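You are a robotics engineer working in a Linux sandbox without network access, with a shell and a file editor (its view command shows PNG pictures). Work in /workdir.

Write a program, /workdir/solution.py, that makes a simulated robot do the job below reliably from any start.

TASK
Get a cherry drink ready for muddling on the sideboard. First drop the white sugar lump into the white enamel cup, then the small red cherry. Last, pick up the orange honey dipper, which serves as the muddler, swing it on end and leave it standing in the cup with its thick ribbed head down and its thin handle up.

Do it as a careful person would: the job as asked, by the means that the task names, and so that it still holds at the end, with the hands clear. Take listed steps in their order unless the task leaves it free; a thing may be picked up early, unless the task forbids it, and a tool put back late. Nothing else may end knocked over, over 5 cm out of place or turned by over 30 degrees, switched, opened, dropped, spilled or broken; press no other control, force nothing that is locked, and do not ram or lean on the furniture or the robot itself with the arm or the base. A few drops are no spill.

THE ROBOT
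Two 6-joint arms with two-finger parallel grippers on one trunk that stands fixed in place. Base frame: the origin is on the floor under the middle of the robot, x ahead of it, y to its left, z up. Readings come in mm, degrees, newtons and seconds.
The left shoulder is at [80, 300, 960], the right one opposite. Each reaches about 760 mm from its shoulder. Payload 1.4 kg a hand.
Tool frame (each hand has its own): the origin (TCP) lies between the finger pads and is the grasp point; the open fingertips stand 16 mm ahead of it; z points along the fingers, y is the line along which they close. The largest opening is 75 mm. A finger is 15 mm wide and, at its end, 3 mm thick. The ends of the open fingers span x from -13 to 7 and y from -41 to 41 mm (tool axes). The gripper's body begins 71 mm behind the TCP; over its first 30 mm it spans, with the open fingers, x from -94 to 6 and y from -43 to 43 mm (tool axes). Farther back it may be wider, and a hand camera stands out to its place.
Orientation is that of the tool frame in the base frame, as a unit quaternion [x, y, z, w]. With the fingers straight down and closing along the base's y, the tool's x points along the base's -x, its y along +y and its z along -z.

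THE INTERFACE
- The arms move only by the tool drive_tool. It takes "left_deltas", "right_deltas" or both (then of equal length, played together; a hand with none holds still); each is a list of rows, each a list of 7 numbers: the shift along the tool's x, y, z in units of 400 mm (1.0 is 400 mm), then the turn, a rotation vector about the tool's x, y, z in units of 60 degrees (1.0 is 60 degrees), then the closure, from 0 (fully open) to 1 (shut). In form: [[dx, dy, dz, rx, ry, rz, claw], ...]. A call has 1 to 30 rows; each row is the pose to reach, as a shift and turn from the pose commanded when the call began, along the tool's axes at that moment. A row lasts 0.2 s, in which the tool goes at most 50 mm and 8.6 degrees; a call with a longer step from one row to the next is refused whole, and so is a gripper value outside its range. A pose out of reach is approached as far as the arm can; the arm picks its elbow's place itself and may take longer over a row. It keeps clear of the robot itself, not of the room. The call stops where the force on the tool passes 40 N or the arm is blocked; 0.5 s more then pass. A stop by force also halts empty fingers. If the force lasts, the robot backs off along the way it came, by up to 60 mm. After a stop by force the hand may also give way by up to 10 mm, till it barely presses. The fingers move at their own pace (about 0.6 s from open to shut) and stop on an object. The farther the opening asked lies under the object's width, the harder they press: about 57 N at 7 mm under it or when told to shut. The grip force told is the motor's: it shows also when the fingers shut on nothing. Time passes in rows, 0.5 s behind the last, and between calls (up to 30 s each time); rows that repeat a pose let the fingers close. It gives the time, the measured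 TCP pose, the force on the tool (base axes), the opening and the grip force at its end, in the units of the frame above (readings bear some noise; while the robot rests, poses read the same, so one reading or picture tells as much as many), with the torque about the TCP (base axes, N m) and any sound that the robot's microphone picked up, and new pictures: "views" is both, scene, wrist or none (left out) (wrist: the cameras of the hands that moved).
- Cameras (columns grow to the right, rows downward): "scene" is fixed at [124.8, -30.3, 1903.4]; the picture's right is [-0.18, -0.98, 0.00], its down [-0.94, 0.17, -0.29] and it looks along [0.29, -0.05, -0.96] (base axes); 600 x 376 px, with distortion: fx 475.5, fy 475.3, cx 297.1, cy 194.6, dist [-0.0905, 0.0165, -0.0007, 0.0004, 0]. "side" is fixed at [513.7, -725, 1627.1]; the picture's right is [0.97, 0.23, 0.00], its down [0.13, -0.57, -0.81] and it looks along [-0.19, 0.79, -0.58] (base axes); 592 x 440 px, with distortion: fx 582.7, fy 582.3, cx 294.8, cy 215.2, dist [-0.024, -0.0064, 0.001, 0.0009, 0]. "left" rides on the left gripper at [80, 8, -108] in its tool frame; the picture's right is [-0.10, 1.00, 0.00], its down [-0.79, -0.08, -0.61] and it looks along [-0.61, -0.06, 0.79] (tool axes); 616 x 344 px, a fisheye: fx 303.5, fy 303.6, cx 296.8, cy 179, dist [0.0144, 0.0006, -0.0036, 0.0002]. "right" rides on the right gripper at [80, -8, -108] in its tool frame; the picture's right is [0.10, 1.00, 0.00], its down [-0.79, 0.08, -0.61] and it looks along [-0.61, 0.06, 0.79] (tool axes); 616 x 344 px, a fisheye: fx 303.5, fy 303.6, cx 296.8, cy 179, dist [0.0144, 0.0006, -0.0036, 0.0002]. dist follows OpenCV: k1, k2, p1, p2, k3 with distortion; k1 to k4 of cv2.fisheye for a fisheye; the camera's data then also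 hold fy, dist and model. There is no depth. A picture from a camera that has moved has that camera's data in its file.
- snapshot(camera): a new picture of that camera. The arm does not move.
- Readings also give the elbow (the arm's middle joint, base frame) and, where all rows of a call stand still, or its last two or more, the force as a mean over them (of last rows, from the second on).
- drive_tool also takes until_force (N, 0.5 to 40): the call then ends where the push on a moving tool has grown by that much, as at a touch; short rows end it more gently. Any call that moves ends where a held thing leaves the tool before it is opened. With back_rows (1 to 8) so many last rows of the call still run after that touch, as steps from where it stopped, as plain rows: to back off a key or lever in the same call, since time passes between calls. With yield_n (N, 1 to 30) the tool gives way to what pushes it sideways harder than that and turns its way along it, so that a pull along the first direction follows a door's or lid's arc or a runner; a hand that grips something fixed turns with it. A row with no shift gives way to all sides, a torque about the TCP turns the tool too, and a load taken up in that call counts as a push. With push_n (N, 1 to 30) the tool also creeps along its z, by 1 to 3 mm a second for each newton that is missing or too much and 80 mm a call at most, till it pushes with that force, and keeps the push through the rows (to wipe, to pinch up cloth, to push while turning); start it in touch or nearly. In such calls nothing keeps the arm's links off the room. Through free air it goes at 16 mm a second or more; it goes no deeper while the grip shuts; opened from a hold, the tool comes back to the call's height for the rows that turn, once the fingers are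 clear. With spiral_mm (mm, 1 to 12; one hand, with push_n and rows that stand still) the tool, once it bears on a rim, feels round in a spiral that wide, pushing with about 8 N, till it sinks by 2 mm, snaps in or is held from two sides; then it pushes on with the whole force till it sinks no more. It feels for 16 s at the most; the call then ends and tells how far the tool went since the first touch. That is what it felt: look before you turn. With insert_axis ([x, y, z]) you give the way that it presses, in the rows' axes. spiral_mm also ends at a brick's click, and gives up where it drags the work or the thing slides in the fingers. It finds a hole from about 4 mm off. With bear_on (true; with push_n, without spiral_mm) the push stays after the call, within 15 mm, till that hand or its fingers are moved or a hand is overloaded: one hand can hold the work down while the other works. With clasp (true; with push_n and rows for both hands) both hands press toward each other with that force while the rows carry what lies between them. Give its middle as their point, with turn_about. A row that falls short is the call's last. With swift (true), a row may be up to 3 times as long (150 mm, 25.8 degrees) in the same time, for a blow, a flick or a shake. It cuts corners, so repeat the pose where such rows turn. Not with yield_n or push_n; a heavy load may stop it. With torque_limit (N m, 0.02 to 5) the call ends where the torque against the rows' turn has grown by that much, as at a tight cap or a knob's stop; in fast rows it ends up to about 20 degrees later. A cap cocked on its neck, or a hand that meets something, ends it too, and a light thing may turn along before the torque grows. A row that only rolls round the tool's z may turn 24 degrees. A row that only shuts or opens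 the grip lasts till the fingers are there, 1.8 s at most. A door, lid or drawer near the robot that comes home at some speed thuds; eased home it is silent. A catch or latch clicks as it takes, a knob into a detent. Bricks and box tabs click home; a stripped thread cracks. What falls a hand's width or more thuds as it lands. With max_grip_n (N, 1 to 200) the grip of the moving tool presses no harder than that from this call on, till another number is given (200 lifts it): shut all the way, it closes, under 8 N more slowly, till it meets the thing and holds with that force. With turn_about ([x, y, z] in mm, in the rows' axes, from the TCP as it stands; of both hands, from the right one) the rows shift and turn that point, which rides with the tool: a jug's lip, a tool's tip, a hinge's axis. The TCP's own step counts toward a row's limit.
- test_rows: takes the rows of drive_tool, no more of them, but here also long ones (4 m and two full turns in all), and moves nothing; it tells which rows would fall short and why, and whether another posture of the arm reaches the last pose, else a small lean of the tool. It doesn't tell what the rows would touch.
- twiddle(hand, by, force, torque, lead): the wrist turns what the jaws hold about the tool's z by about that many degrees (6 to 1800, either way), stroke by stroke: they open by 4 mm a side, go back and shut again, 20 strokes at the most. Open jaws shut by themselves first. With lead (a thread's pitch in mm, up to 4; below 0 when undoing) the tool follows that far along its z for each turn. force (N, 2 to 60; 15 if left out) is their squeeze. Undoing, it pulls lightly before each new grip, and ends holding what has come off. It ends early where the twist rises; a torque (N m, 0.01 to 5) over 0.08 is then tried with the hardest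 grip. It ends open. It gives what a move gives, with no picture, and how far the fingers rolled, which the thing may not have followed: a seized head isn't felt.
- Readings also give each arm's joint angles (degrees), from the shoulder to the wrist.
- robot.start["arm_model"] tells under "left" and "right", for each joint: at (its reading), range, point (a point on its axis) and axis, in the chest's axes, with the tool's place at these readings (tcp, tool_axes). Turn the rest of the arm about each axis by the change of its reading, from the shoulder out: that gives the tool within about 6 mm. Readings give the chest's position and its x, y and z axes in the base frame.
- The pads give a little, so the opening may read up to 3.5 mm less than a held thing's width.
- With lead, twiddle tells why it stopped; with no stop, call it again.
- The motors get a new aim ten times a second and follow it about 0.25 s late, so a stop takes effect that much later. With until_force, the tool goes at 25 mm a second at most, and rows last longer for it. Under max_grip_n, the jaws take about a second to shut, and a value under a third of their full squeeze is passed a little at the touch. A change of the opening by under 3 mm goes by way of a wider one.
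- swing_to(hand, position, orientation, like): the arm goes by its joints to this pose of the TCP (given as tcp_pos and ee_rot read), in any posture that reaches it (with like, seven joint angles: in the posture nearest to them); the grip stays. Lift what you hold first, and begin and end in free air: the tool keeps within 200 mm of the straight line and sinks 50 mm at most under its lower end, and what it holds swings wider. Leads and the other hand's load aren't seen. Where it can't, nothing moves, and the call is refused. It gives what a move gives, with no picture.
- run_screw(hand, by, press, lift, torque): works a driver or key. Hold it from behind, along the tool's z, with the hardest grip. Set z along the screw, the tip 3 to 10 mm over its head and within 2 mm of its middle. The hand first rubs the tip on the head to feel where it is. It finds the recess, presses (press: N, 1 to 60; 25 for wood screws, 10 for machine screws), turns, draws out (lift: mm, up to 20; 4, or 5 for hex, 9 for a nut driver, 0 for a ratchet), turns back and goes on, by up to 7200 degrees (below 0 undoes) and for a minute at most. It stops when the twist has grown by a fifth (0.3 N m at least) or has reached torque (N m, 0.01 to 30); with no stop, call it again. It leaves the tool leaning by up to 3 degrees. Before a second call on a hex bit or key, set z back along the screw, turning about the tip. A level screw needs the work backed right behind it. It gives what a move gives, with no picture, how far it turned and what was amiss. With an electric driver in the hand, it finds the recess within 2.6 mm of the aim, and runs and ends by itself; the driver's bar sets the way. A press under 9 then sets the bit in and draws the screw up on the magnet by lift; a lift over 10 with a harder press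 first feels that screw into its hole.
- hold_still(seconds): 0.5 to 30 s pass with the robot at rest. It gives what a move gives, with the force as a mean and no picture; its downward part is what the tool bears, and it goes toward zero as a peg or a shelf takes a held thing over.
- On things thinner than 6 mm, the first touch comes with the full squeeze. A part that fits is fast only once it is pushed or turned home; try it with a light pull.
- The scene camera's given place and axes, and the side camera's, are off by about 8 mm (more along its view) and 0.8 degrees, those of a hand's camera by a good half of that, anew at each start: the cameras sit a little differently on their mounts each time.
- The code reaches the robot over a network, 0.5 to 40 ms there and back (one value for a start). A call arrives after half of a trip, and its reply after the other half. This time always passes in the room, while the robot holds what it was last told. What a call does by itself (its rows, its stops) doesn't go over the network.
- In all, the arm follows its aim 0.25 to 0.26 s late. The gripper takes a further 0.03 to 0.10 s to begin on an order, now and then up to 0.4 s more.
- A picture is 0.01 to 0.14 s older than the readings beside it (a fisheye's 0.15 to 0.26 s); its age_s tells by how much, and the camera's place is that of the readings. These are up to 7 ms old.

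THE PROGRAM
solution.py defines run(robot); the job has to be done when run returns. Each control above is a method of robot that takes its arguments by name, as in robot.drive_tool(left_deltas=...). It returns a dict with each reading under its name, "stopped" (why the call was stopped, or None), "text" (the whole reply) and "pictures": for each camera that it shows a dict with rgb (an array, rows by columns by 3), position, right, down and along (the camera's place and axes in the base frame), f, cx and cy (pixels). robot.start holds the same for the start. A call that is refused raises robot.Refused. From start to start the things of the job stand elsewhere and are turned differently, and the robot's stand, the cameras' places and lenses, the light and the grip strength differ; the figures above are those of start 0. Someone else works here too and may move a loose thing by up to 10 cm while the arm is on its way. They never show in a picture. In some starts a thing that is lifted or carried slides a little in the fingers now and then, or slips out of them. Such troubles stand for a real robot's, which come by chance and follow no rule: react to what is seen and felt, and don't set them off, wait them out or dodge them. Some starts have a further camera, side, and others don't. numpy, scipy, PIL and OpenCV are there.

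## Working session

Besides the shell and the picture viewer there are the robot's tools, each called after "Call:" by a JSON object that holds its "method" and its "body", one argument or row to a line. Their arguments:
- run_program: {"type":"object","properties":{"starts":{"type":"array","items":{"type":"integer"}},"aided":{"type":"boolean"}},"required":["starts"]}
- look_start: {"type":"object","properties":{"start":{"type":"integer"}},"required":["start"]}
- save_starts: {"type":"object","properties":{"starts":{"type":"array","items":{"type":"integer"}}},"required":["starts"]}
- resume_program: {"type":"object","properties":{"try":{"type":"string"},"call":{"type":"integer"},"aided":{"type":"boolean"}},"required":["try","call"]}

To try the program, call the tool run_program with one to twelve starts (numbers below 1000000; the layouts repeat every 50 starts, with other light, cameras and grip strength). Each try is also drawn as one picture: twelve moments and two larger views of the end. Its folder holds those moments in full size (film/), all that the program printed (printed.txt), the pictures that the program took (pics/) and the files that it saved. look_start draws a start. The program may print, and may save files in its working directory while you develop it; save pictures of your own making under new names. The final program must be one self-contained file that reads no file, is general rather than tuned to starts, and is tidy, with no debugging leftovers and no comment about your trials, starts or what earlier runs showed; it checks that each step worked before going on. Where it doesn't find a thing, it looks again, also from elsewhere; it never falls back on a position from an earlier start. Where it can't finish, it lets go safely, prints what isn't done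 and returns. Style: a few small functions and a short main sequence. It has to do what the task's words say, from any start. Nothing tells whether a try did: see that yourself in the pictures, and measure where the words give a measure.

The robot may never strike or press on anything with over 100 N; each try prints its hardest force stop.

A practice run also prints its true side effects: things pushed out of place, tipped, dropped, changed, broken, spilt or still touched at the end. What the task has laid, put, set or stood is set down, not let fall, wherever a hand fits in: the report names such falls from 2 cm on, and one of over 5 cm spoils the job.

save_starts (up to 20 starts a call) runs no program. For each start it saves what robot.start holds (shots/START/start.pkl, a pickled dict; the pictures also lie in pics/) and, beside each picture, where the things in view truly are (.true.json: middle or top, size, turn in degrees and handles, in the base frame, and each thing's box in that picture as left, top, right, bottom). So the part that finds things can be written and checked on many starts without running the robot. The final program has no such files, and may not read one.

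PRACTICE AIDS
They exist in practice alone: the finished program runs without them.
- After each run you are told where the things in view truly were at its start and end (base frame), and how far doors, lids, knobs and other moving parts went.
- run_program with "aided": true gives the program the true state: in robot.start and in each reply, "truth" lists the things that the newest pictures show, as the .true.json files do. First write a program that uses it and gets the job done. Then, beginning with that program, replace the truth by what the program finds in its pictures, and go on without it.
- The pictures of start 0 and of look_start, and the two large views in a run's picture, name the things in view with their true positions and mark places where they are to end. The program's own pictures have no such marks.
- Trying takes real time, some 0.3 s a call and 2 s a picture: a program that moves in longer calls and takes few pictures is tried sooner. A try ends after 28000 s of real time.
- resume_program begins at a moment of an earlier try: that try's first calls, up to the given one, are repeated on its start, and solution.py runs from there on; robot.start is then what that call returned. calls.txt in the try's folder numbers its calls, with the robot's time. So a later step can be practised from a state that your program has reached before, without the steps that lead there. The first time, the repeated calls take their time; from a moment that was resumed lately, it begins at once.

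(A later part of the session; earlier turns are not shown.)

```bash
cd /workdir && wc -l dev/p*.py && ls dev runs | head -100
```

```text
  193 dev/p1_geo.py
  229 dev/p2_see.py
   71 dev/p3_map.py
  171 dev/p4_arm.py
  216 dev/p5_plan.py
  263 dev/p6_job.py
   69 dev/p9_dbg.py
 1212 total
dev:
a.jpg
an1.pkl
an1.py
an2.py
an3.py
an4.py
build.sh
col.py
e1.py
e2.py
e3.py
ed.py
ekf.pkl
fit0.py
lg.py
lib0.py
m0.jpg
m12.jpg
m24.jpg
m36.jpg
mock.py
mont.py
p1_geo.py
p2_see.py
p3_map.py
p4_arm.py
p5_plan.py
p6_job.py
p9_dbg.py
summ.py
summ2.py
t_cand.py
t_crop.py
t_det.py
t_ekf.py
t_fp.py
t_plan.py
t_reach.py
t_wr.py
t_x.py
vw.py

runs:
003_start0
004_start10
004_start2
004_start27
004_start5
005_start10
006_start0
007_start3
008_start3
008_start4
009_start11
009_start3
010_start11
010_start3
m0
m1
m11
m2
m3
m4
```

```bash
cd /workdir && cat dev/p1_geo.py dev/p2*.py
```

```text
"""Drop the sugar lump and the cherry into the cup, then stand the honey dipper in it, head down.

Units are mm, degrees and newtons. A pose is a 4x4 matrix in the base frame, and most
functions take whole arrays of poses. The arms and cameras are not quite where they are
read, so a Kalman filter learns their errors along with the places of the things.
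"""
from collections import namedtuple

import cv2
import numpy as np
from scipy.ndimage import binary_erosion, binary_opening, gaussian_filter1d, map_coordinates
from scipy.optimize import least_squares
from scipy.spatial import cKDTree
from scipy.spatial.transform import Rotation

SUGAR, CHERRY, CUP, DIPPER = "sugar lump", "cherry", "cup", "honey dipper"
HANDS = ("left", "right")
SIDE, OTHER = {"left": 1, "right": -1}, {"left": "right", "right": "left"}
UP = np.array([0.0, 0.0, 1.0])
TABLE, FLOOR, RIM = 890.0, 895.0, 960.0  # heights of the sideboard and of the cup's floor and rim
WORK_AREA = np.array([[290.0, -450.0], [880.0, 450.0]])


# ---------------------------------------------------------------- poses and kinematics

def shift(x=0.0, y=0.0, z=0.0):
    xyz = np.stack(np.broadcast_arrays(x, y, z), -1)
    pose = np.tile(np.eye(4), xyz.shape[:-1] + (1, 1))
    pose[..., :3, 3] = xyz
    return pose


def turn(axis, degrees):
    a = np.radians(degrees)
    i, j = {"x": (1, 2), "y": (2, 0), "z": (0, 1)}[axis]
    pose = np.tile(np.eye(4), np.shape(a) + (1, 1))
    pose[..., i, i] = pose[..., j, j] = np.cos(a)
    pose[..., j, i], pose[..., i, j] = np.sin(a), -np.sin(a)
    return pose


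def placed(pose, position):
    """The pose's orientation at another position."""
    out = shift(*np.moveaxis(np.asarray(position, float), -1, 0)) @ pose
    out[..., :3, 3] = position
    return out


def nudged(pose, change):
    """The pose shifted by change[:3] and turned about its origin by the rotation vector change[3:]."""
    out = pose.copy()
    out[:3, :3] = Rotation.from_rotvec(change[3:], degrees=True).as_matrix() @ pose[:3, :3]
    out[:3, 3] += change[:3]
    return out


def difference(start, end):
    """The change that nudges one pose into another."""
    spin = Rotation.from_matrix(end[:3, :3] @ start[:3, :3].T).as_rotvec(degrees=True)
    return np.r_[end[:3, 3] - start[:3, 3], spin]


def apply(pose, points):
    return np.asarray(points, float) @ np.swapaxes(pose[..., :3, :3], -1, -2) + pose[..., None, :3, 3]


def grid(*axes):
    return [a.ravel() for a in np.meshgrid(*axes, indexing="ij")]


def unit(vector):
    return vector / np.linalg.norm(vector, axis=-1, keepdims=True)


def heading(vector):
    return np.degrees(np.arctan2(vector[..., 1], vector[..., 0]))


def wrapped(degrees, period=360):
    return (degrees + period / 2) % period - period / 2


def attitude(yaw, tilt, bank=0.0):
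    """A hand facing `yaw`, its fingers swung forward from straight down by `tilt`."""
    return turn("z", yaw) @ turn("x", bank) @ turn("y", 180 - np.asarray(tilt))


UPPER_ARM, FOREARM, WRIST = 264.0, 252.3, 74.0
WRIST_TO_TCP = shift(44, 0, 166)
JOINT_RANGE = np.array([[-100, -60, 4, -74, -88, -118], [100, 110, 161, 101.7, 88, 118]])


def arm_base(hand):
    return np.array([60.0, 300.0 * SIDE[hand], 960.0])


def home(hand):
    """Where the wrist of an idle arm stays."""
    return np.array([210.0, 290.0 * SIDE[hand], 1215.0])


def pose_at(hand, joints):
    base, shoulder, elbow, pitch, yaw, roll = np.moveaxis(joints, -1, 0)
    return (shift(*arm_base(hand)) @ turn("z", base) @ shift(20) @ turn("y", shoulder) @ shift(z=UPPER_ARM)
            @ turn("y", elbow) @ shift(z=FOREARM) @ turn("y", pitch) @ shift(z=WRIST)
            @ turn("x", yaw) @ turn("z", roll) @ WRIST_TO_TCP)


def joints_for(hand, pose):
    """Joint angles for a pose. Beyond reach, the elbow comes out straight."""
    wrist = shift(*-arm_base(hand)) @ pose @ np.linalg.inv(WRIST_TO_TCP)
    base = heading(wrist[..., :3, 3])
    w = turn("z", -base) @ wrist
    pitch = np.arctan2(w[..., 0, 2], w[..., 2, 2]) % (2 * np.pi)
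    out, up = w[..., 0, 3] - 20 - WRIST * np.sin(pitch), w[..., 2, 3] - WRIST * np.cos(pitch)
    elbow = np.arccos(np.clip((out**2 + up**2 - UPPER_ARM**2 - FOREARM**2) / (2 * UPPER_ARM * FOREARM), -1, 1))
    shoulder = np.arctan2(out, up) - np.arctan2(FOREARM * np.sin(elbow), UPPER_ARM + FOREARM * np.cos(elbow))
    yaw, roll = -np.arcsin(np.clip(w[..., 1, 2], -1, 1)), np.arctan2(w[..., 1, 0], w[..., 1, 1])
    return np.degrees(np.stack([np.radians(base), shoulder, elbow, pitch - shoulder - elbow, yaw, roll], -1))


# ---------------------------------------------------------------- shapes

def rings(*sections):
    """Points on circles round the z axis, each given as (radius, z)."""
    a = np.radians(np.arange(0, 360, 12))
    return np.vstack([np.c_[r * np.cos(a), r * np.sin(a), np.full(len(a), z)] for r, z in sections])


def box(xs, ys, zs):
    return np.stack(grid(xs, ys, zs), -1).astype(float)


def chain(*corners, step=7):
    """Points along the lines from corner to corner."""
    corners = np.array(corners, float)
    return np.vstack([np.linspace(a, b, int(np.linalg.norm(b - a) / step) + 2) for a, b in zip(corners, corners[1:])])


HEAD, HANDLE = 26.0, 74.0  # from the middle of the dipper's head to the head's faces, and to the handle's end
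SHAPES = {  # convex parts
    SUGAR: [box([-9, 9], [-13.5, 13.5], [-6, 6])],
    CHERRY: [rings(*[(11.2 * np.cos(a), 10.5 * np.sin(a)) for a in np.linspace(-1.4, 1.4, 13)])],
    CUP: [rings((32, -35), (39.7, 35))],
    DIPPER: [rings((16.2, -HEAD), (16.2, HEAD)), rings((4.7, HEAD), (4.7, HANDLE))],
}
SURFACES = {
    SUGAR: box([-9, 0, 9], [-13.5, 0, 13.5], [-6, 6]),
    CHERRY: SHAPES[CHERRY][0][::7],
    CUP: rings(*np.linspace((31, -35), (38.5, 35), 11)),
    DIPPER: np.vstack([rings(*np.linspace((16, -HEAD), (16, HEAD), 7))[::2], chain((0, 0, -HEAD), (0, 0, HANDLE))]),
}
POSTURES = {  # the ways a thing can rest on the sideboard
    SUGAR: [turn("z", a) @ lie for lie in (np.eye(4), turn("y", 90), turn("x", 90)) for a in range(0, 180, 15)],
    CHERRY: [np.eye(4)],
    CUP: [np.eye(4)],
    DIPPER: [turn("z", a) @ turn("y", 90) for a in range(0, 360, 10)],
}
CELLS = np.stack(np.meshgrid(*[np.arange(*span, 7) for span in WORK_AREA.T], TABLE + 15, indexing="ij"), -1)[:, :, 0]


def resting_height(name, pose):
    return TABLE - np.min(SHAPES[name][0] @ pose[2, :3])


def finger(side, opening):
    """Points along the edges of one finger, in the tool frame."""
    pad = chain((6, 0, -68), (6, 0, 16), (-5, 0, 16), (-58, 0, -36), (-97, 0, -52), (-97, 0, -68))
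    back = chain((6, 26, -68), (6, 26, -55), (6, 7, -3), (6, 3, 16), (-5, 3, 16), (-58, 12, -40), (-97, 20, -55))
    ribs = chain((6, 7, -3), (-24, 5, -3), (6, 13, -20), (-42, 9, -20), (6, 19, -36), (-58, 12, -40), (6, 26, -55), step=10)
    return (np.vstack([pad, back, ribs]) + [0, opening / 2, 0]) * [1, side, 1]


PALM = box(np.linspace(-94, 6, 7), np.linspace(-45, 45, 7), [-69, -100])
CAMERA_MOUNT = {hand: np.array([80.0, 8.0 * SIDE[hand], -108.0]) for hand in HANDS}
FINGERTIP = np.array([5.5, 1.7, 15.5])  # the corner that a hand's camera sees outermost, from the pad's plane


def hand_parts(hand, opening):
    """Points on the fingers, the palm, the camera and the wrist of a hand, in the tool frame."""
    camera = apply(shift(*CAMERA_MOUNT[hand]) @ turn("y", -37.5), box([-12, 12], [-13, 13], [-24, 0]))
    camera = np.vstack([camera, chain(camera.mean(0), (-15, 0, -120), step=12)])
    wrist = rings((40, -120), (50, -170), (60, -240))[::3] + [-44, 0, 0]
    return [finger(1, opening), finger(-1, opening), PALM, camera, wrist]


def links(hand, pose):
    """The corners of boxes round the upper arm, the forearm and the wrist's link."""
    base, *bends = joints_for(hand, pose)[:4]
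    ends = [shift(*arm_base(hand)) @ turn("z", base) @ shift(20)]
    for bend, length in zip(bends, (UPPER_ARM, FOREARM, WRIST)):
        ends.append(ends[-1] @ turn("y", bend) @ shift(z=length))
    return [apply(np.array(pair), box(*[[-42, 42]] * 3)).reshape(-1, 3) for pair in zip(ends, ends[1:])]

# ---------------------------------------------------------------- pictures

Sighting = namedtuple("Sighting", "pose support")


class View:
    """A picture, with the pose its camera truly had and a mask of what is hidden in it."""

    def __init__(self, picture, pose):
        self.pose, self.fisheye = pose, picture["model"] == "fisheye"
        self.matrix = np.array([[picture["f"], 0, picture["cx"]], [0, picture["fy"], picture["cy"]], [0, 0, 1.0]])
        self.dist = np.array(picture["dist"], float)
        self.rgb = picture["rgb"].astype(np.float32)
        self.hidden = np.zeros(self.rgb.shape[:2], np.uint8)
        r, g, b = cv2.split(np.log(cv2.GaussianBlur(self.rgb, (0, 0), 0.7) + 4))
        self.wood = (r - g > 0.36) & (r > 3.3)
        pale, red, yellow = 1.4 * g - r, r + b - 2 * g, 1.6 * g - b - 0.6 * r
        self.yellow = yellow - np.median(yellow)
        self.likeness = {SUGAR: pale, CUP: pale, CHERRY: red, DIPPER: 0.3 * g - red}

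    def range_to(self, pose):
        return np.linalg.norm(pose[:3, 3] - self.pose[:3, 3])

    def pixels(self, points):
        local = apply(np.linalg.inv(self.pose), points)
        local[..., 2] = np.maximum(local[..., 2], 0.4 * np.hypot(local[..., 0], local[..., 1]) + 1e-6)
        lens = cv2.fisheye if self.fisheye else cv2
        uv = lens.projectPoints(local.reshape(-1, 1, 3), np.zeros(3), np.zeros(3), self.matrix, self.dist)[0]
        return uv.reshape(local.shape[:-1] + (2,))

    def rays(self, uv):
        lens = cv2.fisheye if self.fisheye else cv2
        flat = lens.undistortPoints(np.reshape(uv, (-1, 1, 2)).astype(float), self.matrix, self.dist)[:, 0]
        return unit(np.c_[flat, np.ones(len(flat))] @ self.pose[:3, :3].T)

    def at_height(self, uv, z):
        rays = self.rays(uv)
        return self.pose[:3, 3] + rays * (z - self.pose[2, 3]) / np.minimum(rays[:, 2:], -1e-6)

    def hide(self, points):
        hull = cv2.convexHull(self.pixels(points).round().astype(np.int32))
        cv2.fillConvexPoly(self.hidden, hull, 1)
        cv2.polylines(self.hidden, [hull], True, 1, 5)

    def hide_thing(self, name, pose):
        for part in SHAPES[name]:
            self.hide(apply(pose, part))

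    def shows(self, uv):
        return sample(1 - self.hidden, uv, 0) > 0


def sample(image, uv, order=1):
    return map_coordinates(image, [uv[..., 1], uv[..., 0]], order=order, mode="nearest" if order else "constant")


def outline(view, name, pose):
    """Points on a thing's silhouette: in its own frame, in the picture, and their outward normals."""
    parts = [view.pixels(apply(pose, part)).astype(np.float32) for part in SHAPES[name]]
    hulls = [cv2.convexHull(uv, returnPoints=False)[:, 0] for uv in parts]
    rows = []
    for part, uv, hull in zip(SHAPES[name], parts, hulls):
        loop = np.r_[hull, hull[0]]
        sides = np.diff(uv[loop], axis=0)
        along = np.r_[0, np.cumsum(np.linalg.norm(sides, axis=1) + 1e-6)]
        stops = np.linspace(0, along[-1], int(np.clip(along[-1] / 2.5, 20, 70)), endpoint=False)
        points = np.stack([np.interp(stops, along, column) for column in part[loop].T], -1)
        sides = (sides / np.diff(along)[:, None])[np.searchsorted(along, stops, "right") - 1]
        others = [u[h] for u, h in zip(parts, hulls) if u is not uv]
        for point, pixel, side in zip(points, view.pixels(apply(pose, points)), sides):
            if all(cv2.pointPolygonTest(other, tuple(pixel), True) < -1 for other in others):
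                rows.append([*point, *pixel, side[1], -side[0]])
    return np.split(np.reshape(rows, (-1, 7)), [3, 5], axis=1)


def visible(view, name, pose):
    """The share of a thing's silhouette that the picture shows."""
    return view.shows(outline(view, name, pose)[1]).mean()


def slide(view, name, pose, radius):
    """Slide a silhouette over the picture to where it stands out most; gives that contrast and pose."""
    _, uv, normals = outline(view, name, pose)
    steps = np.linspace(-radius, radius, 2 * int(np.clip(radius / 2, 3, 20)) + 1)
    shifts = np.stack(grid(steps, steps), -1)
    spots, across = uv + shifts[:, None], normals * np.clip(np.ptp(uv, axis=0).max() / 20, 1.5, 4)
    fall = sample(view.likeness[name], spots - across) - sample(view.likeness[name], spots + across)
    contrast = (np.clip(fall, -0.6, 0.6) * view.shows(spots)).mean(1)
    ray = view.rays(view.pixels([pose[:3, 3]]) + shifts[contrast.argmax()])[0]
    return contrast.max(), placed(pose, view.pose[:3, 3] + ray * view.range_to(pose))


def edges(view, name, uv, normals, reach):
    """The thing's edge along each normal, and whether there is one."""
    offsets = np.arange(-reach - 2.5, reach + 2.6, 0.5)
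    lines = uv[:, None] + offsets[:, None] * normals[:, None]
    colours = np.stack([sample(channel, lines) for channel in cv2.split(view.rgb)], -1)
    slope = np.linalg.norm(gaussian_filter1d(colours, 1.6, axis=1, order=1), axis=2)[:, 4:-4]
    likeness = sample(view.likeness[name], lines)
    fall = np.clip(likeness[:, :-8] - likeness[:, 8:], 0, 0.6)
    best = (np.sqrt(slope) * fall).argmax(1)
    weights = slope * (abs(np.arange(slope.shape[1]) - best[:, None]) <= 3)
    weights = np.maximum(weights - weights.max(1, keepdims=True) / 2, 1e-9)
    found = uv + normals * (weights @ offsets[4:-4] / weights.sum(1))[:, None]
    return found, (fall[np.arange(len(uv)), best] > 0.15) & view.shows(found + 2 * normals)


def align(view, name, pose, freedom):
    """Fit a silhouette to the edges. Each row of `freedom` is a likely change of the pose."""
    x = np.zeros(len(freedom))
    for reach in (6, 3, 2):
        points, uv, normals = outline(view, name, nudged(pose, x @ freedom))
        found, good = edges(view, name, uv, normals, reach)
        if good.sum() < 10:
            return Sighting(pose, 0.0)

        def misfit(x):
            moved = view.pixels(apply(nudged(pose, x @ freedom), points[good]))
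            return np.r_[np.arcsinh(((moved - found[good]) * normals[good]).sum(1)), x]

        fit = least_squares(misfit, x, max_nfev=12)
        x = fit.x
    close = abs(fit.fun[:good.sum()]) < 1.25
    return Sighting(nudged(pose, x @ freedom), close.sum() / max(view.shows(uv).sum(), len(uv) / 2))


def match(view, name, pose, radius):
    """The best fit of a thing that rests on the sideboard near this pose, in doubt turned as it is."""
    contrast, pose = slide(view, name, pose, radius)
    tries = [slide(view, name, placed(posture, pose[:3, 3]), 5) for posture in POSTURES[name]]
    pose = max([(contrast + 0.03, pose)] + tries, key=lambda pair: pair[0] - 0.01 * resting_height(name, pair[1]))[1]
    loose = 0.02 * view.range_to(pose)
    freedom = np.diag([loose, loose, loose, 0, 0, 10.0 * (len(POSTURES[name]) > 1)])
    return align(view, name, pose, freedom[freedom.any(1)])


def yellow_within(view, parts):
    """How much yellower than the picture the pixels are that these convex parts cover."""
    mask = np.zeros_like(view.hidden)
    for part in parts:
        cv2.fillConvexPoly(mask, cv2.convexHull(np.int32(16 * view.pixels(part))), 1, shift=4)
    return view.yellow[mask > view.hidden]


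def match_held(views, tool, held):
    """The dipper's pose in a hand that best covers what is yellow: it may have swung about the grip, or slid."""
    pivot = shift(*apply(held, [[0, 0, HANDLE_END.along]])[0])

    def moved(change):
        return shift(change[1], 0, change[2]) @ pivot @ turn("y", change[0]) @ np.linalg.inv(pivot) @ held

    def score(change):
        parts = [apply(tool @ moved(change), part * [0.94, 0.94, 1]) for part in SHAPES[DIPPER]]
        covers = [yellow_within(view, parts) for view in views]
        likely = 1 - np.sum(np.square(change / [160, 45, 45]))
        return likely * np.prod([4 + max(cover.sum(), 0) / np.sqrt(len(cover) + 50) for cover in covers])

    best = max(box(range(-90, 91, 6), [-7, 0, 7], [-7, 0, 7]), key=score)
    for step in (4, 3, 2, 1, 1):
        best = max(best + box(*[[-step, 0, step]] * 3), key=score)
    return moved(best)


def blobs(view, name):
    """Places on the sideboard where a patch has about the colour and size of the thing."""
    likeness, posture = view.likeness[name], POSTURES[name][0]
    plain = np.median(likeness[view.wood]) if view.wood.any() else 0.0
    places = []
    for level in (0.35, 0.55, 0.8):
        mask = (likeness > plain + level) & (view.hidden == 0)
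        _, _, stats, centres = cv2.connectedComponentsWithStats(mask.astype(np.uint8))
        for area, place in zip(stats[1:, 4], view.at_height(centres, resting_height(name, posture))[1:]):
            if area < 8 or (place[:2] < WORK_AREA[0]).any() or (place[:2] > WORK_AREA[1]).any():
                continue
            shape = view.pixels(apply(placed(posture, place), SHAPES[name][0])).astype(np.float32)
            new = all(np.linalg.norm(place - other) > 8 for other in places)
            if new and 0.3 < area / (cv2.contourArea(cv2.convexHull(shape)) + 1) < 2.2:
                places.append(place)
    return places


def standing_out(view, name, pose):
    """By how much a thing's colour differs from the wood round it, and the share of wood there."""
    _, uv, normals = outline(view, name, pose)
    size = np.ptp(uv, axis=0).max()
    within, around = uv - normals * np.clip(size / 12, 2, 5), uv + normals * np.clip(size / 4, 4, 12)
    wood, shown = sample(view.wood.astype(np.uint8), around, 0) > 0, view.shows(within)
    if not (wood.any() and shown.any()):
        return 0.0, 0.0
    inner, outer = sample(view.likeness[name], within[shown]), sample(view.likeness[name], around[wood])
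    return np.median(inner) - np.median(outer), wood.sum() / max(view.shows(around).sum(), 1)


def detect(view, name):
    """Search the whole picture for a thing."""
    best, least = None, 0.0
    for place in blobs(view, name):
        pose = placed(POSTURES[name][0], place)
        if standing_out(view, name, pose)[1] > 0.25:
            seen = match(view, name, pose, 5)
            contrast, wood = standing_out(view, name, seen.pose)
            if min(seen.support, contrast, wood) > 0.45 and seen.support * contrast * wood > least:
                best, least = seen, seen.support * contrast * wood
    return best


def pale_and_bare(view):
    """Which cells of the work area the picture shows as something pale, and which as bare wood all round."""
    uv = view.pixels(CELLS)
    wood, shown = sample(view.wood.astype(np.uint8), uv, 0) > 0, view.shows(uv)
    pale = sample(view.rgb[..., 1], uv) > 1.6 * np.median(view.rgb[..., 1][view.wood])
    return pale & shown & ~wood, binary_erosion(wood & shown, np.ones((3, 3)))


def fingertip_offset(view, tips):
    """How far the camera must be shifted for these fingertips to lie where the picture has them."""
    green, seen = view.rgb[..., 1], []
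    for u, v in view.pixels(tips):
        window = cv2.getRectSubPix(green, (81, 71), (u, v))
        window = cv2.resize(window, None, fx=4, fy=4, interpolation=cv2.INTER_CUBIC)
        dark, light = np.percentile(window, [3, 70])
        _, labels, stats, _ = cv2.connectedComponentsWithStats((window < (dark + light) / 2).astype(np.uint8))
        if light < 2 * dark or len(stats) < 2:
            return None
        rows, columns = np.nonzero(labels == 1 + stats[1:, 4].argmax())
        seen.append([u - 40.4 + columns[rows < rows.min() + 6].mean() / 4, v - 35.5 + rows.min() / 4])
    fit = least_squares(lambda offset: (view.pixels(tips - offset) - seen).ravel(), np.zeros(3))
    return fit.x if abs(fit.fun).max() < 3 and np.linalg.norm(fit.x) < 25 else None
```

```bash
cd /workdir && cat dev/p3*.py dev/p4*.py
```

```text
# ---------------------------------------------------------------- what is where

class Map:
    """A Kalman filter over the arms' joint errors, the scene camera's errors and the things' places."""

    SLOTS = {"left": slice(0, 6), "right": slice(6, 12), "scene": slice(12, 18),
             SUGAR: slice(18, 21), CHERRY: slice(21, 24), CUP: slice(24, 27), DIPPER: slice(27, 30)}

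    def __init__(self):
        self.x = np.zeros(30)
        self.cov = np.diag(np.r_[[1.5] * 12, [9] * 3, [0.7] * 3, [0] * 12] ** 2)
        self.resting = {}  # the things known to rest on the sideboard, with their orientations

    def true(self, part, read, x=None):
        """The true pose of a hand or of the scene camera that is read at this pose."""
        error = (self.x if x is None else x)[self.SLOTS[part]]
        if part not in HANDS:
            return nudged(read, error)
        joints = joints_for(part, read)
        return pose_at(part, joints + error) @ np.linalg.inv(pose_at(part, joints)) @ read

    def as_read(self, hand, pose):
        return self.true(hand, pose, -self.x)

    def pose(self, name):
        return placed(self.resting[name], self.x[self.SLOTS[name]])

    def put(self, name, pose, doubt):
        """Forget where a thing was, and believe it near this pose."""
        slot = self.SLOTS[name]
        self.resting[name] = pose
        self.x[slot] = [pose[0, 3], pose[1, 3], resting_height(name, pose)]
        self.cov[slot] = self.cov[:, slot] = 0
        self.cov[slot, slot] = np.diag([doubt, doubt, 0.5]) ** 2

    def loosen(self, part, spread):
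        self.cov[self.SLOTS[part], self.SLOTS[part]] += np.diag(np.square(spread))

    def update(self, predict, measured, noise):
        """Take in a measurement, unless it is too far from what predict(x) expects."""
        expected = predict(self.x)
        slopes = np.transpose([predict(self.x + step) - expected for step in np.eye(len(self.x)) / 100]) * 100
        weight = np.linalg.inv(slopes @ self.cov @ slopes.T + noise)
        surprise = measured - expected
        if surprise @ weight @ surprise > 25:
            return False
        gain = self.cov @ slopes.T @ weight
        self.x += gain @ surprise
        self.cov -= gain @ slopes @ self.cov
        return True

    def sighted(self, name, seen, view, camera_pose):
        """Take in a sighting from a camera whose pose is camera_pose(x). Tells if the thing is where it was."""
        slot, distance = self.SLOTS[name], view.range_to(seen.pose)
        local = apply(np.linalg.inv(view.pose), [seen.pose[:3, 3]])[0]
        across = (0.5 + 0.002 * distance) / seen.support * (1.5 if name == CHERRY else 1)
        noise = across**2 * np.eye(3) + np.outer(local, local) * (0.025 if name == CUP else 0.2) ** 2

        def predict(x):
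            return apply(np.linalg.inv(camera_pose(x)), [x[slot]])[0]

        if name in self.resting:
            self.resting[name], self.x[slot][2] = seen.pose, resting_height(name, seen.pose)
            self.loosen(name, [0.3, 0.3, 0])
            if self.update(predict, local, noise):
                return True
        self.put(name, seen.pose, 60)
        self.update(predict, local, noise)
        return False


# ---------------------------------------------------------------- the robot

class Setback(Exception):
    """A step did not work out; it may be tried again."""


Load = namedtuple("Load", "hand name pose grip")  # a thing in a hand, its pose in the tool frame, how it was taken


class Cell:
    """The robot, with what it has learnt of itself and of the things."""

    def __init__(self, robot):
        self.robot, self.state, self.map = robot, dict(robot.start), Map()
        self.opening = dict.fromkeys(HANDS, 75.0)
        self.camera_offset, self.learnt = {}, set()
        self.pale, self.bare = np.zeros((2,) + CELLS.shape[:2], bool)
        self.front = np.inf  # the least x at which something has been seen on the sideboard
        self.ceiling = RIM + 24  # a hand travels above this height
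        self.load, self.missing = None, set(SHAPES)
        self.in_cup = {}  # the things in the cup, and how far from its axis they are

    def read(self, hand):
        pose = shift(*self.state[hand + "_tcp_pos"])
        pose[:3, :3] = Rotation.from_quat(self.state[hand + "_ee_rot"]).as_matrix()
        return pose

    def pose(self, hand):
        return self.map.true(hand, self.read(hand))

    def width(self, hand):
        return self.state[hand + "_gripper_width"]

    def holds(self, hand):
        return self.load is not None and self.load.hand == hand

    def grips(self, hand, site):
        return abs(self.width(hand) - site.width) < site.width / 2 + 1

    def carried(self, hand):
        """Points all over a hand and what it holds, in the tool frame."""
        parts = [apply(self.load.pose, part) for part in SHAPES[self.load.name]] if self.holds(hand) else []
        return np.vstack([*hand_parts(hand, self.width(hand)), *parts])

    def drive(self, hand, path, **options):
        """Move a hand through these poses, a row each. Tells why it was stopped, if it was."""
        before = self.read(hand)
        steps = np.linalg.inv(self.map.as_read(hand, self.pose(hand))) @ self.map.as_read(hand, np.array(path))
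        turns = Rotation.from_matrix(steps[:, :3, :3]).as_rotvec(degrees=True)
        rows = np.c_[steps[:, :3, 3] / 400, turns / 60, np.full(len(steps), 1 - self.opening[hand] / 75)]
        try:
            self.state.update(self.robot.drive_tool(**{hand + "_deltas": rows.tolist()}, **options))
        except self.robot.Refused as refusal:
            raise Setback(refusal)
        self.map.loosen(hand, 0.05 * np.sqrt(abs(joints_for(hand, self.read(hand)) - joints_for(hand, before))))
        return self.state["stopped"]

    def follow(self, hand, path, **options):
        stopped = self.drive(hand, path, **options)
        if stopped:
            raise Setback(stopped)
        if self.holds(hand) and not self.grips(hand, self.load.grip.site):
            raise Setback(f"the {self.load.name} has slipped out")

    def reach(self, hand, goal, tolerance=4.0, step=20):
        """Go straight to a pose and make up for what the soft joints fall short, unless the hand is held up."""
        lead = np.zeros(6)
        for gain in (1, 0.8, 0.8, 0.6):
            start = self.pose(hand)
            if separation(start, goal) < tolerance:
                return
            aim = nudged(start, gain * difference(start, goal))
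            self.follow(hand, line(start, aim, step))
            lead += difference(self.pose(hand), aim)
            if np.linalg.norm(lead[:3]) > 32:
                self.relax(hand, lead)
                raise Setback(f"the {hand} hand is held up")

    def relax(self, hand, lead):
        """Take back a part of the command that the hand could not follow."""
        self.follow(hand, line(self.pose(hand), nudged(self.pose(hand), -lead), 20))

    def rise(self, hand):
        """Lift a hand till it is above everything on the sideboard."""
        start = self.pose(hand)
        goal = lifted(hand, start, self.carried(hand), self.ceiling + 5)
        if goal[2, 3] > start[2, 3] + 15:
            self.follow(hand, line(start, goal, 20))
            self.reach(hand, goal, 16)

    def travel(self, hand, goal):
        """Swing a hand over everything to a pose, or to the lowest safe one above it."""
        self.rise(hand)
        for _ in range(3):
            path = arc(hand, self.pose(hand), goal, self.carried(hand), self.ceiling)
            self.follow(hand, path[:30])
            if len(path) <= 30:
                return self.reach(hand, path[-1], 12)

    def set_opening(self, hand, opening, **options):
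        self.opening[hand] = float(np.clip(opening, 0, 75))
        self.drive(hand, [self.pose(hand)], **options)

    def view(self, camera):
        """A new picture, and its camera's true pose as a function of the filter's state."""
        if camera in HANDS:
            self.robot.hold_still(seconds=0.5)
        self.state.update(self.robot.snapshot(camera=camera))
        picture = self.state["pictures"][camera]
        told = shift(*picture["position"])
        told[:3, :3] = np.transpose([picture["right"], picture["down"], picture["along"]])
        read = self.read(camera) if camera in HANDS else told
        mount = shift(*self.camera_offset.get(camera, np.zeros(3))) @ np.linalg.inv(read) @ told

        def camera_pose(x):
            return self.map.true(camera, read, x) @ mount

        view = View(picture, camera_pose(self.map.x))
        for hand in HANDS:
            parts = [apply(self.pose(hand), part) for part in hand_parts(hand, self.width(hand))]
            for part in parts[:3] if camera == hand else parts + links(hand, self.pose(hand)) * (camera == "scene"):
                view.hide(part)
        return view, camera_pose

    def look(self, *cameras):
        """Bring the map up to date with new pictures; gives the things that are seen where expected."""
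        confirmed, views = set(), {camera: self.view(camera) for camera in cameras}
        if self.load and self.load.grip.site == HANDLE_END and set(HANDS) <= set(views):
            held = match_held([views[hand][0] for hand in HANDS], self.pose(self.load.hand), self.load.pose)
            self.load = self.load._replace(pose=held)
        for camera, (view, camera_pose) in views.items():
            view.pose = camera_pose(self.map.x)
            if self.load:
                view.hide_thing(self.load.name, self.pose(self.load.hand) @ self.load.pose)
            for name in sorted(self.map.resting, key=lambda name: view.range_to(self.map.pose(name))):
                if self.track(name, view, camera_pose):
                    confirmed.add(name)
                view.pose = camera_pose(self.map.x)
                if name not in self.missing:
                    view.hide_thing(name, self.map.pose(name))
            for name in sorted(self.missing):
                seen = detect(view, name)
                if seen:
                    self.map.sighted(name, seen, view, camera_pose)
                    self.missing.discard(name)
                    view.hide_thing(name, seen.pose)
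            pale, bare = pale_and_bare(view)
            self.pale |= pale & (camera == "scene")
            self.bare |= bare
        return confirmed

    def clutter(self):
        """Columns of points over the pale patches that no picture has shown to be wood."""
        cells = CELLS[binary_opening(self.pale & ~self.bare, np.ones((3, 3)))]
        cells = cells[(cells[:, 0] > self.front - 20) | (abs(cells[:, 1]) > 220)]
        return np.vstack([cells + [0, 0, z] for z in (-10, 0, 10, 20, 30)])

    def track(self, name, view, camera_pose):
        """Look for a thing where it should be, and note it as missing if that place is bare."""
        expected = self.map.pose(name)
        if visible(view, name, expected) < 0.55:
            return False
        seen = match(view, name, expected, 36 if view.fisheye else 12)
        if seen.support > 0.4 and visible(view, name, seen.pose) > 0.5:
            self.missing.discard(name)
            return self.map.sighted(name, seen, view, camera_pose)
        if visible(view, name, expected) > 0.8 and standing_out(view, name, expected)[1] > 0.7:
            self.missing.add(name)
        return False
```

```bash
cd /workdir && cat dev/p5*.py
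```

```text
# ---------------------------------------------------------------- planning

HOVER = 92.0  # the height from which a hand comes down on a thing
DETOUR = 8.0  # the cost of setting a thing down on its way and gripping it anew
PAD_TIP, PAD_AXIS = np.array([0.5, 0, 16]), np.array([0.375, 0, 0.927])  # the middle line of the wedge-shaped pads

Site = namedtuple("Site", "along width opening depth skew force")  # where and how a thing is gripped
HANDLE_END = Site(along=61, width=9.4, opening=28, depth=8, skew=0, force=40)
SITES = {
    SUGAR: [Site(along=0, width=22, opening=52, depth=0, skew=90, force=14)],
    CHERRY: [Site(along=0, width=22, opening=50, depth=4, skew=90, force=12)],
    DIPPER: [HANDLE_END, Site(along=0, width=31, opening=58, depth=7, skew=30, force=25)],
}
Grip = namedtuple("Grip", "cost hand site pose thing direct")  # the poses of the hand and of the thing it takes


def separation(start, end):
    """How far two poses are apart, a degree counting as a millimetre."""
    change = difference(start, end)
    return max(np.linalg.norm(change[:3]), np.linalg.norm(change[3:]))


def line(start, end, step):
    change = difference(start, end)
    count = int(min(max(np.linalg.norm(change[:3]) / step, np.linalg.norm(change[3:]) / 5), 29)) + 1
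    return [nudged(start, change * (i + 1) / count) for i in range(count)]


def within_reach(hand, poses):
    """The poses, with the fingers swung forward and drawn toward the arm's base as far as it takes."""
    for _ in range(60):
        base, _, elbow, pitch = np.moveaxis(joints_for(hand, poses)[..., :4], -1, 0)
        stretched, awkward = elbow < 12, (elbow < 12) | (pitch > 95)
        if not awkward.any():
            break
        swung = turn("z", base) @ turn("y", -1.0 * awkward) @ turn("z", -base) @ poses
        poses = placed(swung, poses[..., :3, 3] - 2 * stretched[..., None] * turn("z", base)[..., :3, 0])
    return poses


def lifted(hand, poses, points, height):
    """The nearest poses within reach that have these points of the tool above a height."""
    for _ in range(3):
        lack = height - apply(poses, points)[..., 2].min(-1)
        poses = within_reach(hand, shift(z=np.maximum(lack, 0)) @ poses)
    return poses


def arc(hand, start, goal, points, height):
    """The way from pose to pose by the joints, with these points of the tool kept above a height."""
    poses = pose_at(hand, np.linspace(joints_for(hand, start), joints_for(hand, goal), 200))
    poses, path = lifted(hand, poses, points, height), [start]
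    for pose in poses:
        change = difference(path[-1], pose)
        if np.linalg.norm(change[:3]) > 28 or np.linalg.norm(change[3:]) > 5.5:
            path += line(path[-1], pose, 40) if len(path) == 1 else [pose]
    return path[1:] + [poses[-1]]


def raised(hand, poses, height):
    """The poses drawn back by a height, midway between straight up and the way the fingers came."""
    across = poses[..., :3, 1]
    away = UP - across * across[..., 2:] - poses[..., :3, 2]
    return within_reach(hand, placed(poses, poses[..., :3, 3] + away * height / away[..., 2:]))


def strain(hand, poses):
    """How near the poses bring an arm to its limits: 0 is at ease, infinite is beyond them."""
    joints = joints_for(hand, poses)
    room = np.minimum(joints - JOINT_RANGE[0], JOINT_RANGE[1] - joints).min(-1)
    cramped = np.linalg.norm(poses[..., :2, 3] - arm_base(hand)[:2], axis=-1) < 240
    cramped |= np.linalg.norm(poses[..., :2, 3] - home(OTHER[hand])[:2], axis=-1) < 240
    return np.where((room > 5) & ~cramped, (np.maximum(26 - room, 0) / 16) ** 2, np.inf)


def obstacles(cell, besides, *more):
    """Points on the things that rest on the sideboard, and on the clutter there."""
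    things = [apply(cell.map.pose(name), SURFACES[name]) for name in cell.map.resting if name != besides]
    return cKDTree(np.vstack([cell.clutter(), *things, *more]))


def crowding(tree, poses, points, comfort=20):
    """How near these points of the tool come to the obstacles, and how far they stick out beside the robot."""
    points = apply(poses, points)
    gap = tree.query(points, distance_upper_bound=comfort)[0].min(-1)
    outside = (abs(points[..., 1]) * (points[..., 0] > 180)).max(-1) - 340
    cost = (3 * np.maximum(comfort - gap, 0) / comfort) ** 2 + np.maximum(outside, 0) / 15
    return np.where((gap > 5) & (points[..., 2].min(-1) > TABLE - 3), cost, np.inf)


def approach(hand, tree, poses, opening):
    """How crowded the way down to these poses is."""
    points = np.vstack(hand_parts(hand, opening))
    way = [raised(hand, poses, height) for height in (0, 20, 45, 70, HOVER)]
    return np.max([crowding(tree, above, points) for above in way], axis=0) + strain(hand, way[-1]) / 10


def cheapest(costs, more_cost):
    """The least total cost and its index; the costly part is only worked out where it can matter."""
    best, order = (np.inf, 0), np.argsort(costs)
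    for batch in np.split(order, range(60, len(order), 60)):
        if not len(batch) or costs[batch[0]] >= best[0]:
            break
        totals = costs[batch] + more_cost(batch)
        best = min(best, (totals.min(), batch[totals.argmin()]))
    return best


def footing(name, pose):
    """The level frame at a thing's middle, with x along its length."""
    length = pose[:3, 2] if name == DIPPER else pose[:3, 1 if abs(pose[2, 1]) < 0.7 else 0]
    return shift(*pose[:3, 3]) @ turn("z", heading(length))


def grips(hand, name, site, height):
    """Ways to grip a thing whose middle is this high, in its level frame, and how awkward they are."""
    skews = np.arange(0, 360, 15)
    skews = skews[abs(wrapped(skews, 180)) <= site.skew]
    banks = np.arange(-40, 41, 5) if name == DIPPER else np.arange(-16, 17, 8)
    yaw, tilt, bank = grid(skews, np.arange(-32, 57, 4), banks)
    poses = shift(site.along) @ attitude(yaw, tilt, bank) @ shift(*-PAD_TIP)
    points = np.vstack(hand_parts(hand, site.opening))
    spare = poses[:, 2] @ np.c_[points, np.ones(len(points))].T - 0.035 * np.linalg.norm(points - PAD_TIP, axis=1)
    depth = np.minimum((spare.min(1) + height - TABLE - 1) / -(poses[:, 2, :3] @ PAD_AXIS), 14)
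    poses = poses @ shift(*np.outer(PAD_AXIS, depth))
    costs = ((tilt - 15) / 45) ** 2 + (bank / (25 if name == DIPPER else 8)) ** 2
    costs += (np.maximum(site.depth - depth, 0) / 3) ** 2
    if name != CHERRY:
        costs += (wrapped(yaw, 90) / 20) ** 2 + 0.3 * (abs(wrapped(yaw, 180)) > 45)
    return poses[depth > site.depth - 5], costs[depth > site.depth - 5]


def over_rim(poses):
    return shift(z=RIM + 30 - poses[..., 2, 3]) @ poses


def best_drop(cell, hand, opening):
    """The cost and the pose for letting a small thing go as deep in the cup as the fingers fit."""
    cup, tree = cell.map.pose(CUP)[:3, 3], cKDTree(apply(cell.map.pose(CUP), SURFACES[CUP]))
    yaws = heading(cup - arm_base(hand)) + np.arange(-30, 31, 15)
    yaw, tilt, far, z = grid(yaws, np.arange(10, 76, 5), (0, 6, 12), np.arange(916, 966, 6))
    poses = shift(*cup[:2], z) @ turn("z", yaw) @ shift(far) @ attitude(0, tilt) @ shift(*4 * PAD_AXIS - PAD_TIP)
    points = np.vstack(hand_parts(hand, opening))
    costs = (z - 916) / 8 + (12 - far) / 12 + strain(hand, poses) + strain(hand, over_rim(poses)) / 2
    cost, best = cheapest(costs, lambda batch: crowding(tree, poses[batch], points, 14))
    return cost, poses[best]


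def best_stands(cell, hand, held, spot):
    """For poses of the dipper in a hand, the costs and the hand's poses for standing it on a spot in the cup."""
    poses = shift(*spot, FLOOR + HEAD) @ turn("z", np.arange(0, 360, 8)) @ np.linalg.inv(held)[:, None]
    costs = (strain(hand, poses) + strain(hand, shift(z=RIM + 12 - FLOOR) @ poses)) / 2
    costs, poses = costs.min(1), poses[np.arange(len(held)), costs.argmin(1)]
    tree = cKDTree(apply(cell.map.pose(CUP), SURFACES[CUP]))
    return costs + crowding(tree, poses, np.vstack(hand_parts(hand, 16))), poses


def ways_to_cup(cell, hand, name, site, pose):
    """The grips in a resting thing's level frame, their costs, and the cost of going on to the cup with each."""
    poses, costs = grips(hand, name, site, pose[2, 3])
    if name != DIPPER:
        onward = best_drop(cell, hand, 32)[0] / 3
    elif site == HANDLE_END:
        held = np.linalg.inv(footing(name, pose) @ poses) @ pose
        onward = best_stands(cell, hand, held, cell.map.pose(CUP)[:2, 3])[0]
    else:
        onward = np.inf
    return poses, costs, np.broadcast_to(onward, costs.shape)


def choose_grip(cell, name):
    """The best grip: one that goes on to the cup, or else one to set the thing down in a handier place."""
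    pose, options = cell.map.pose(name), []
    for site in SITES[name]:
        head = [apply(pose, SHAPES[DIPPER][0])] if site == HANDLE_END else []
        tree = obstacles(cell, name, *head)
        for hand in HANDS:
            poses, costs, onward = ways_to_cup(cell, hand, name, site, pose)
            poses = footing(name, pose) @ poses
            costs += strain(hand, poses) + np.minimum(onward, DETOUR)
            cost, best = cheapest(costs, lambda batch: approach(hand, tree, poses[batch], site.opening))
            options.append(Grip(cost, hand, site, poses[best], pose, onward[best] < DETOUR))
    grip = min(options, key=lambda option: option.cost)
    if np.isinf(grip.cost):
        raise Setback(f"no hand can get at the {name}")
    return grip


def choose_handier_place(cell):
    """The pose in which a hand sets its load down, so that some hand can take it on to the cup."""
    hand, name, _, grip = cell.load
    site, tree, was = SITES[name][0], obstacles(cell, name), grip.thing
    x, y, yaw = grid(cell.front + np.arange(0, 151, 25), np.arange(-210, 211, 30), np.arange(0, 360, 15))
    places = shift(x, y, was[2, 3]) @ turn("z", yaw)
    poses = places @ np.linalg.inv(footing(name, was)) @ grip.pose
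    reachable = np.isfinite(strain(hand, poses))
    places, poses = places[reachable], poses[reachable]
    onward, takers = np.full(len(places), 12 + places[:, 0, 3] / 50), poses.copy()
    for taker in HANDS:
        takes, costs, to_cup = ways_to_cup(cell, taker, name, site, was)
        few = np.argsort(costs + to_cup)[:100]
        takes = places[:, None] @ takes[few]
        totals = (costs + to_cup)[few] + strain(taker, takes)
        better = totals.min(1) < onward
        onward[better], takers[better] = totals.min(1)[better], takes[better, totals.argmin(1)[better]]

    def room(batch):
        roomy = crowding(tree, places[batch], SURFACES[CUP][::9] * [2, 1, 0] + [20, 0, 0])
        return roomy + approach(hand, tree, poses[batch], grip.site.opening) + approach(hand, tree, takers[batch], site.opening)

    cost, best = cheapest(onward + strain(hand, poses), room)
    if np.isinf(cost):
        raise Setback(f"there is no place to set the {name} down")
    return poses[best]
```

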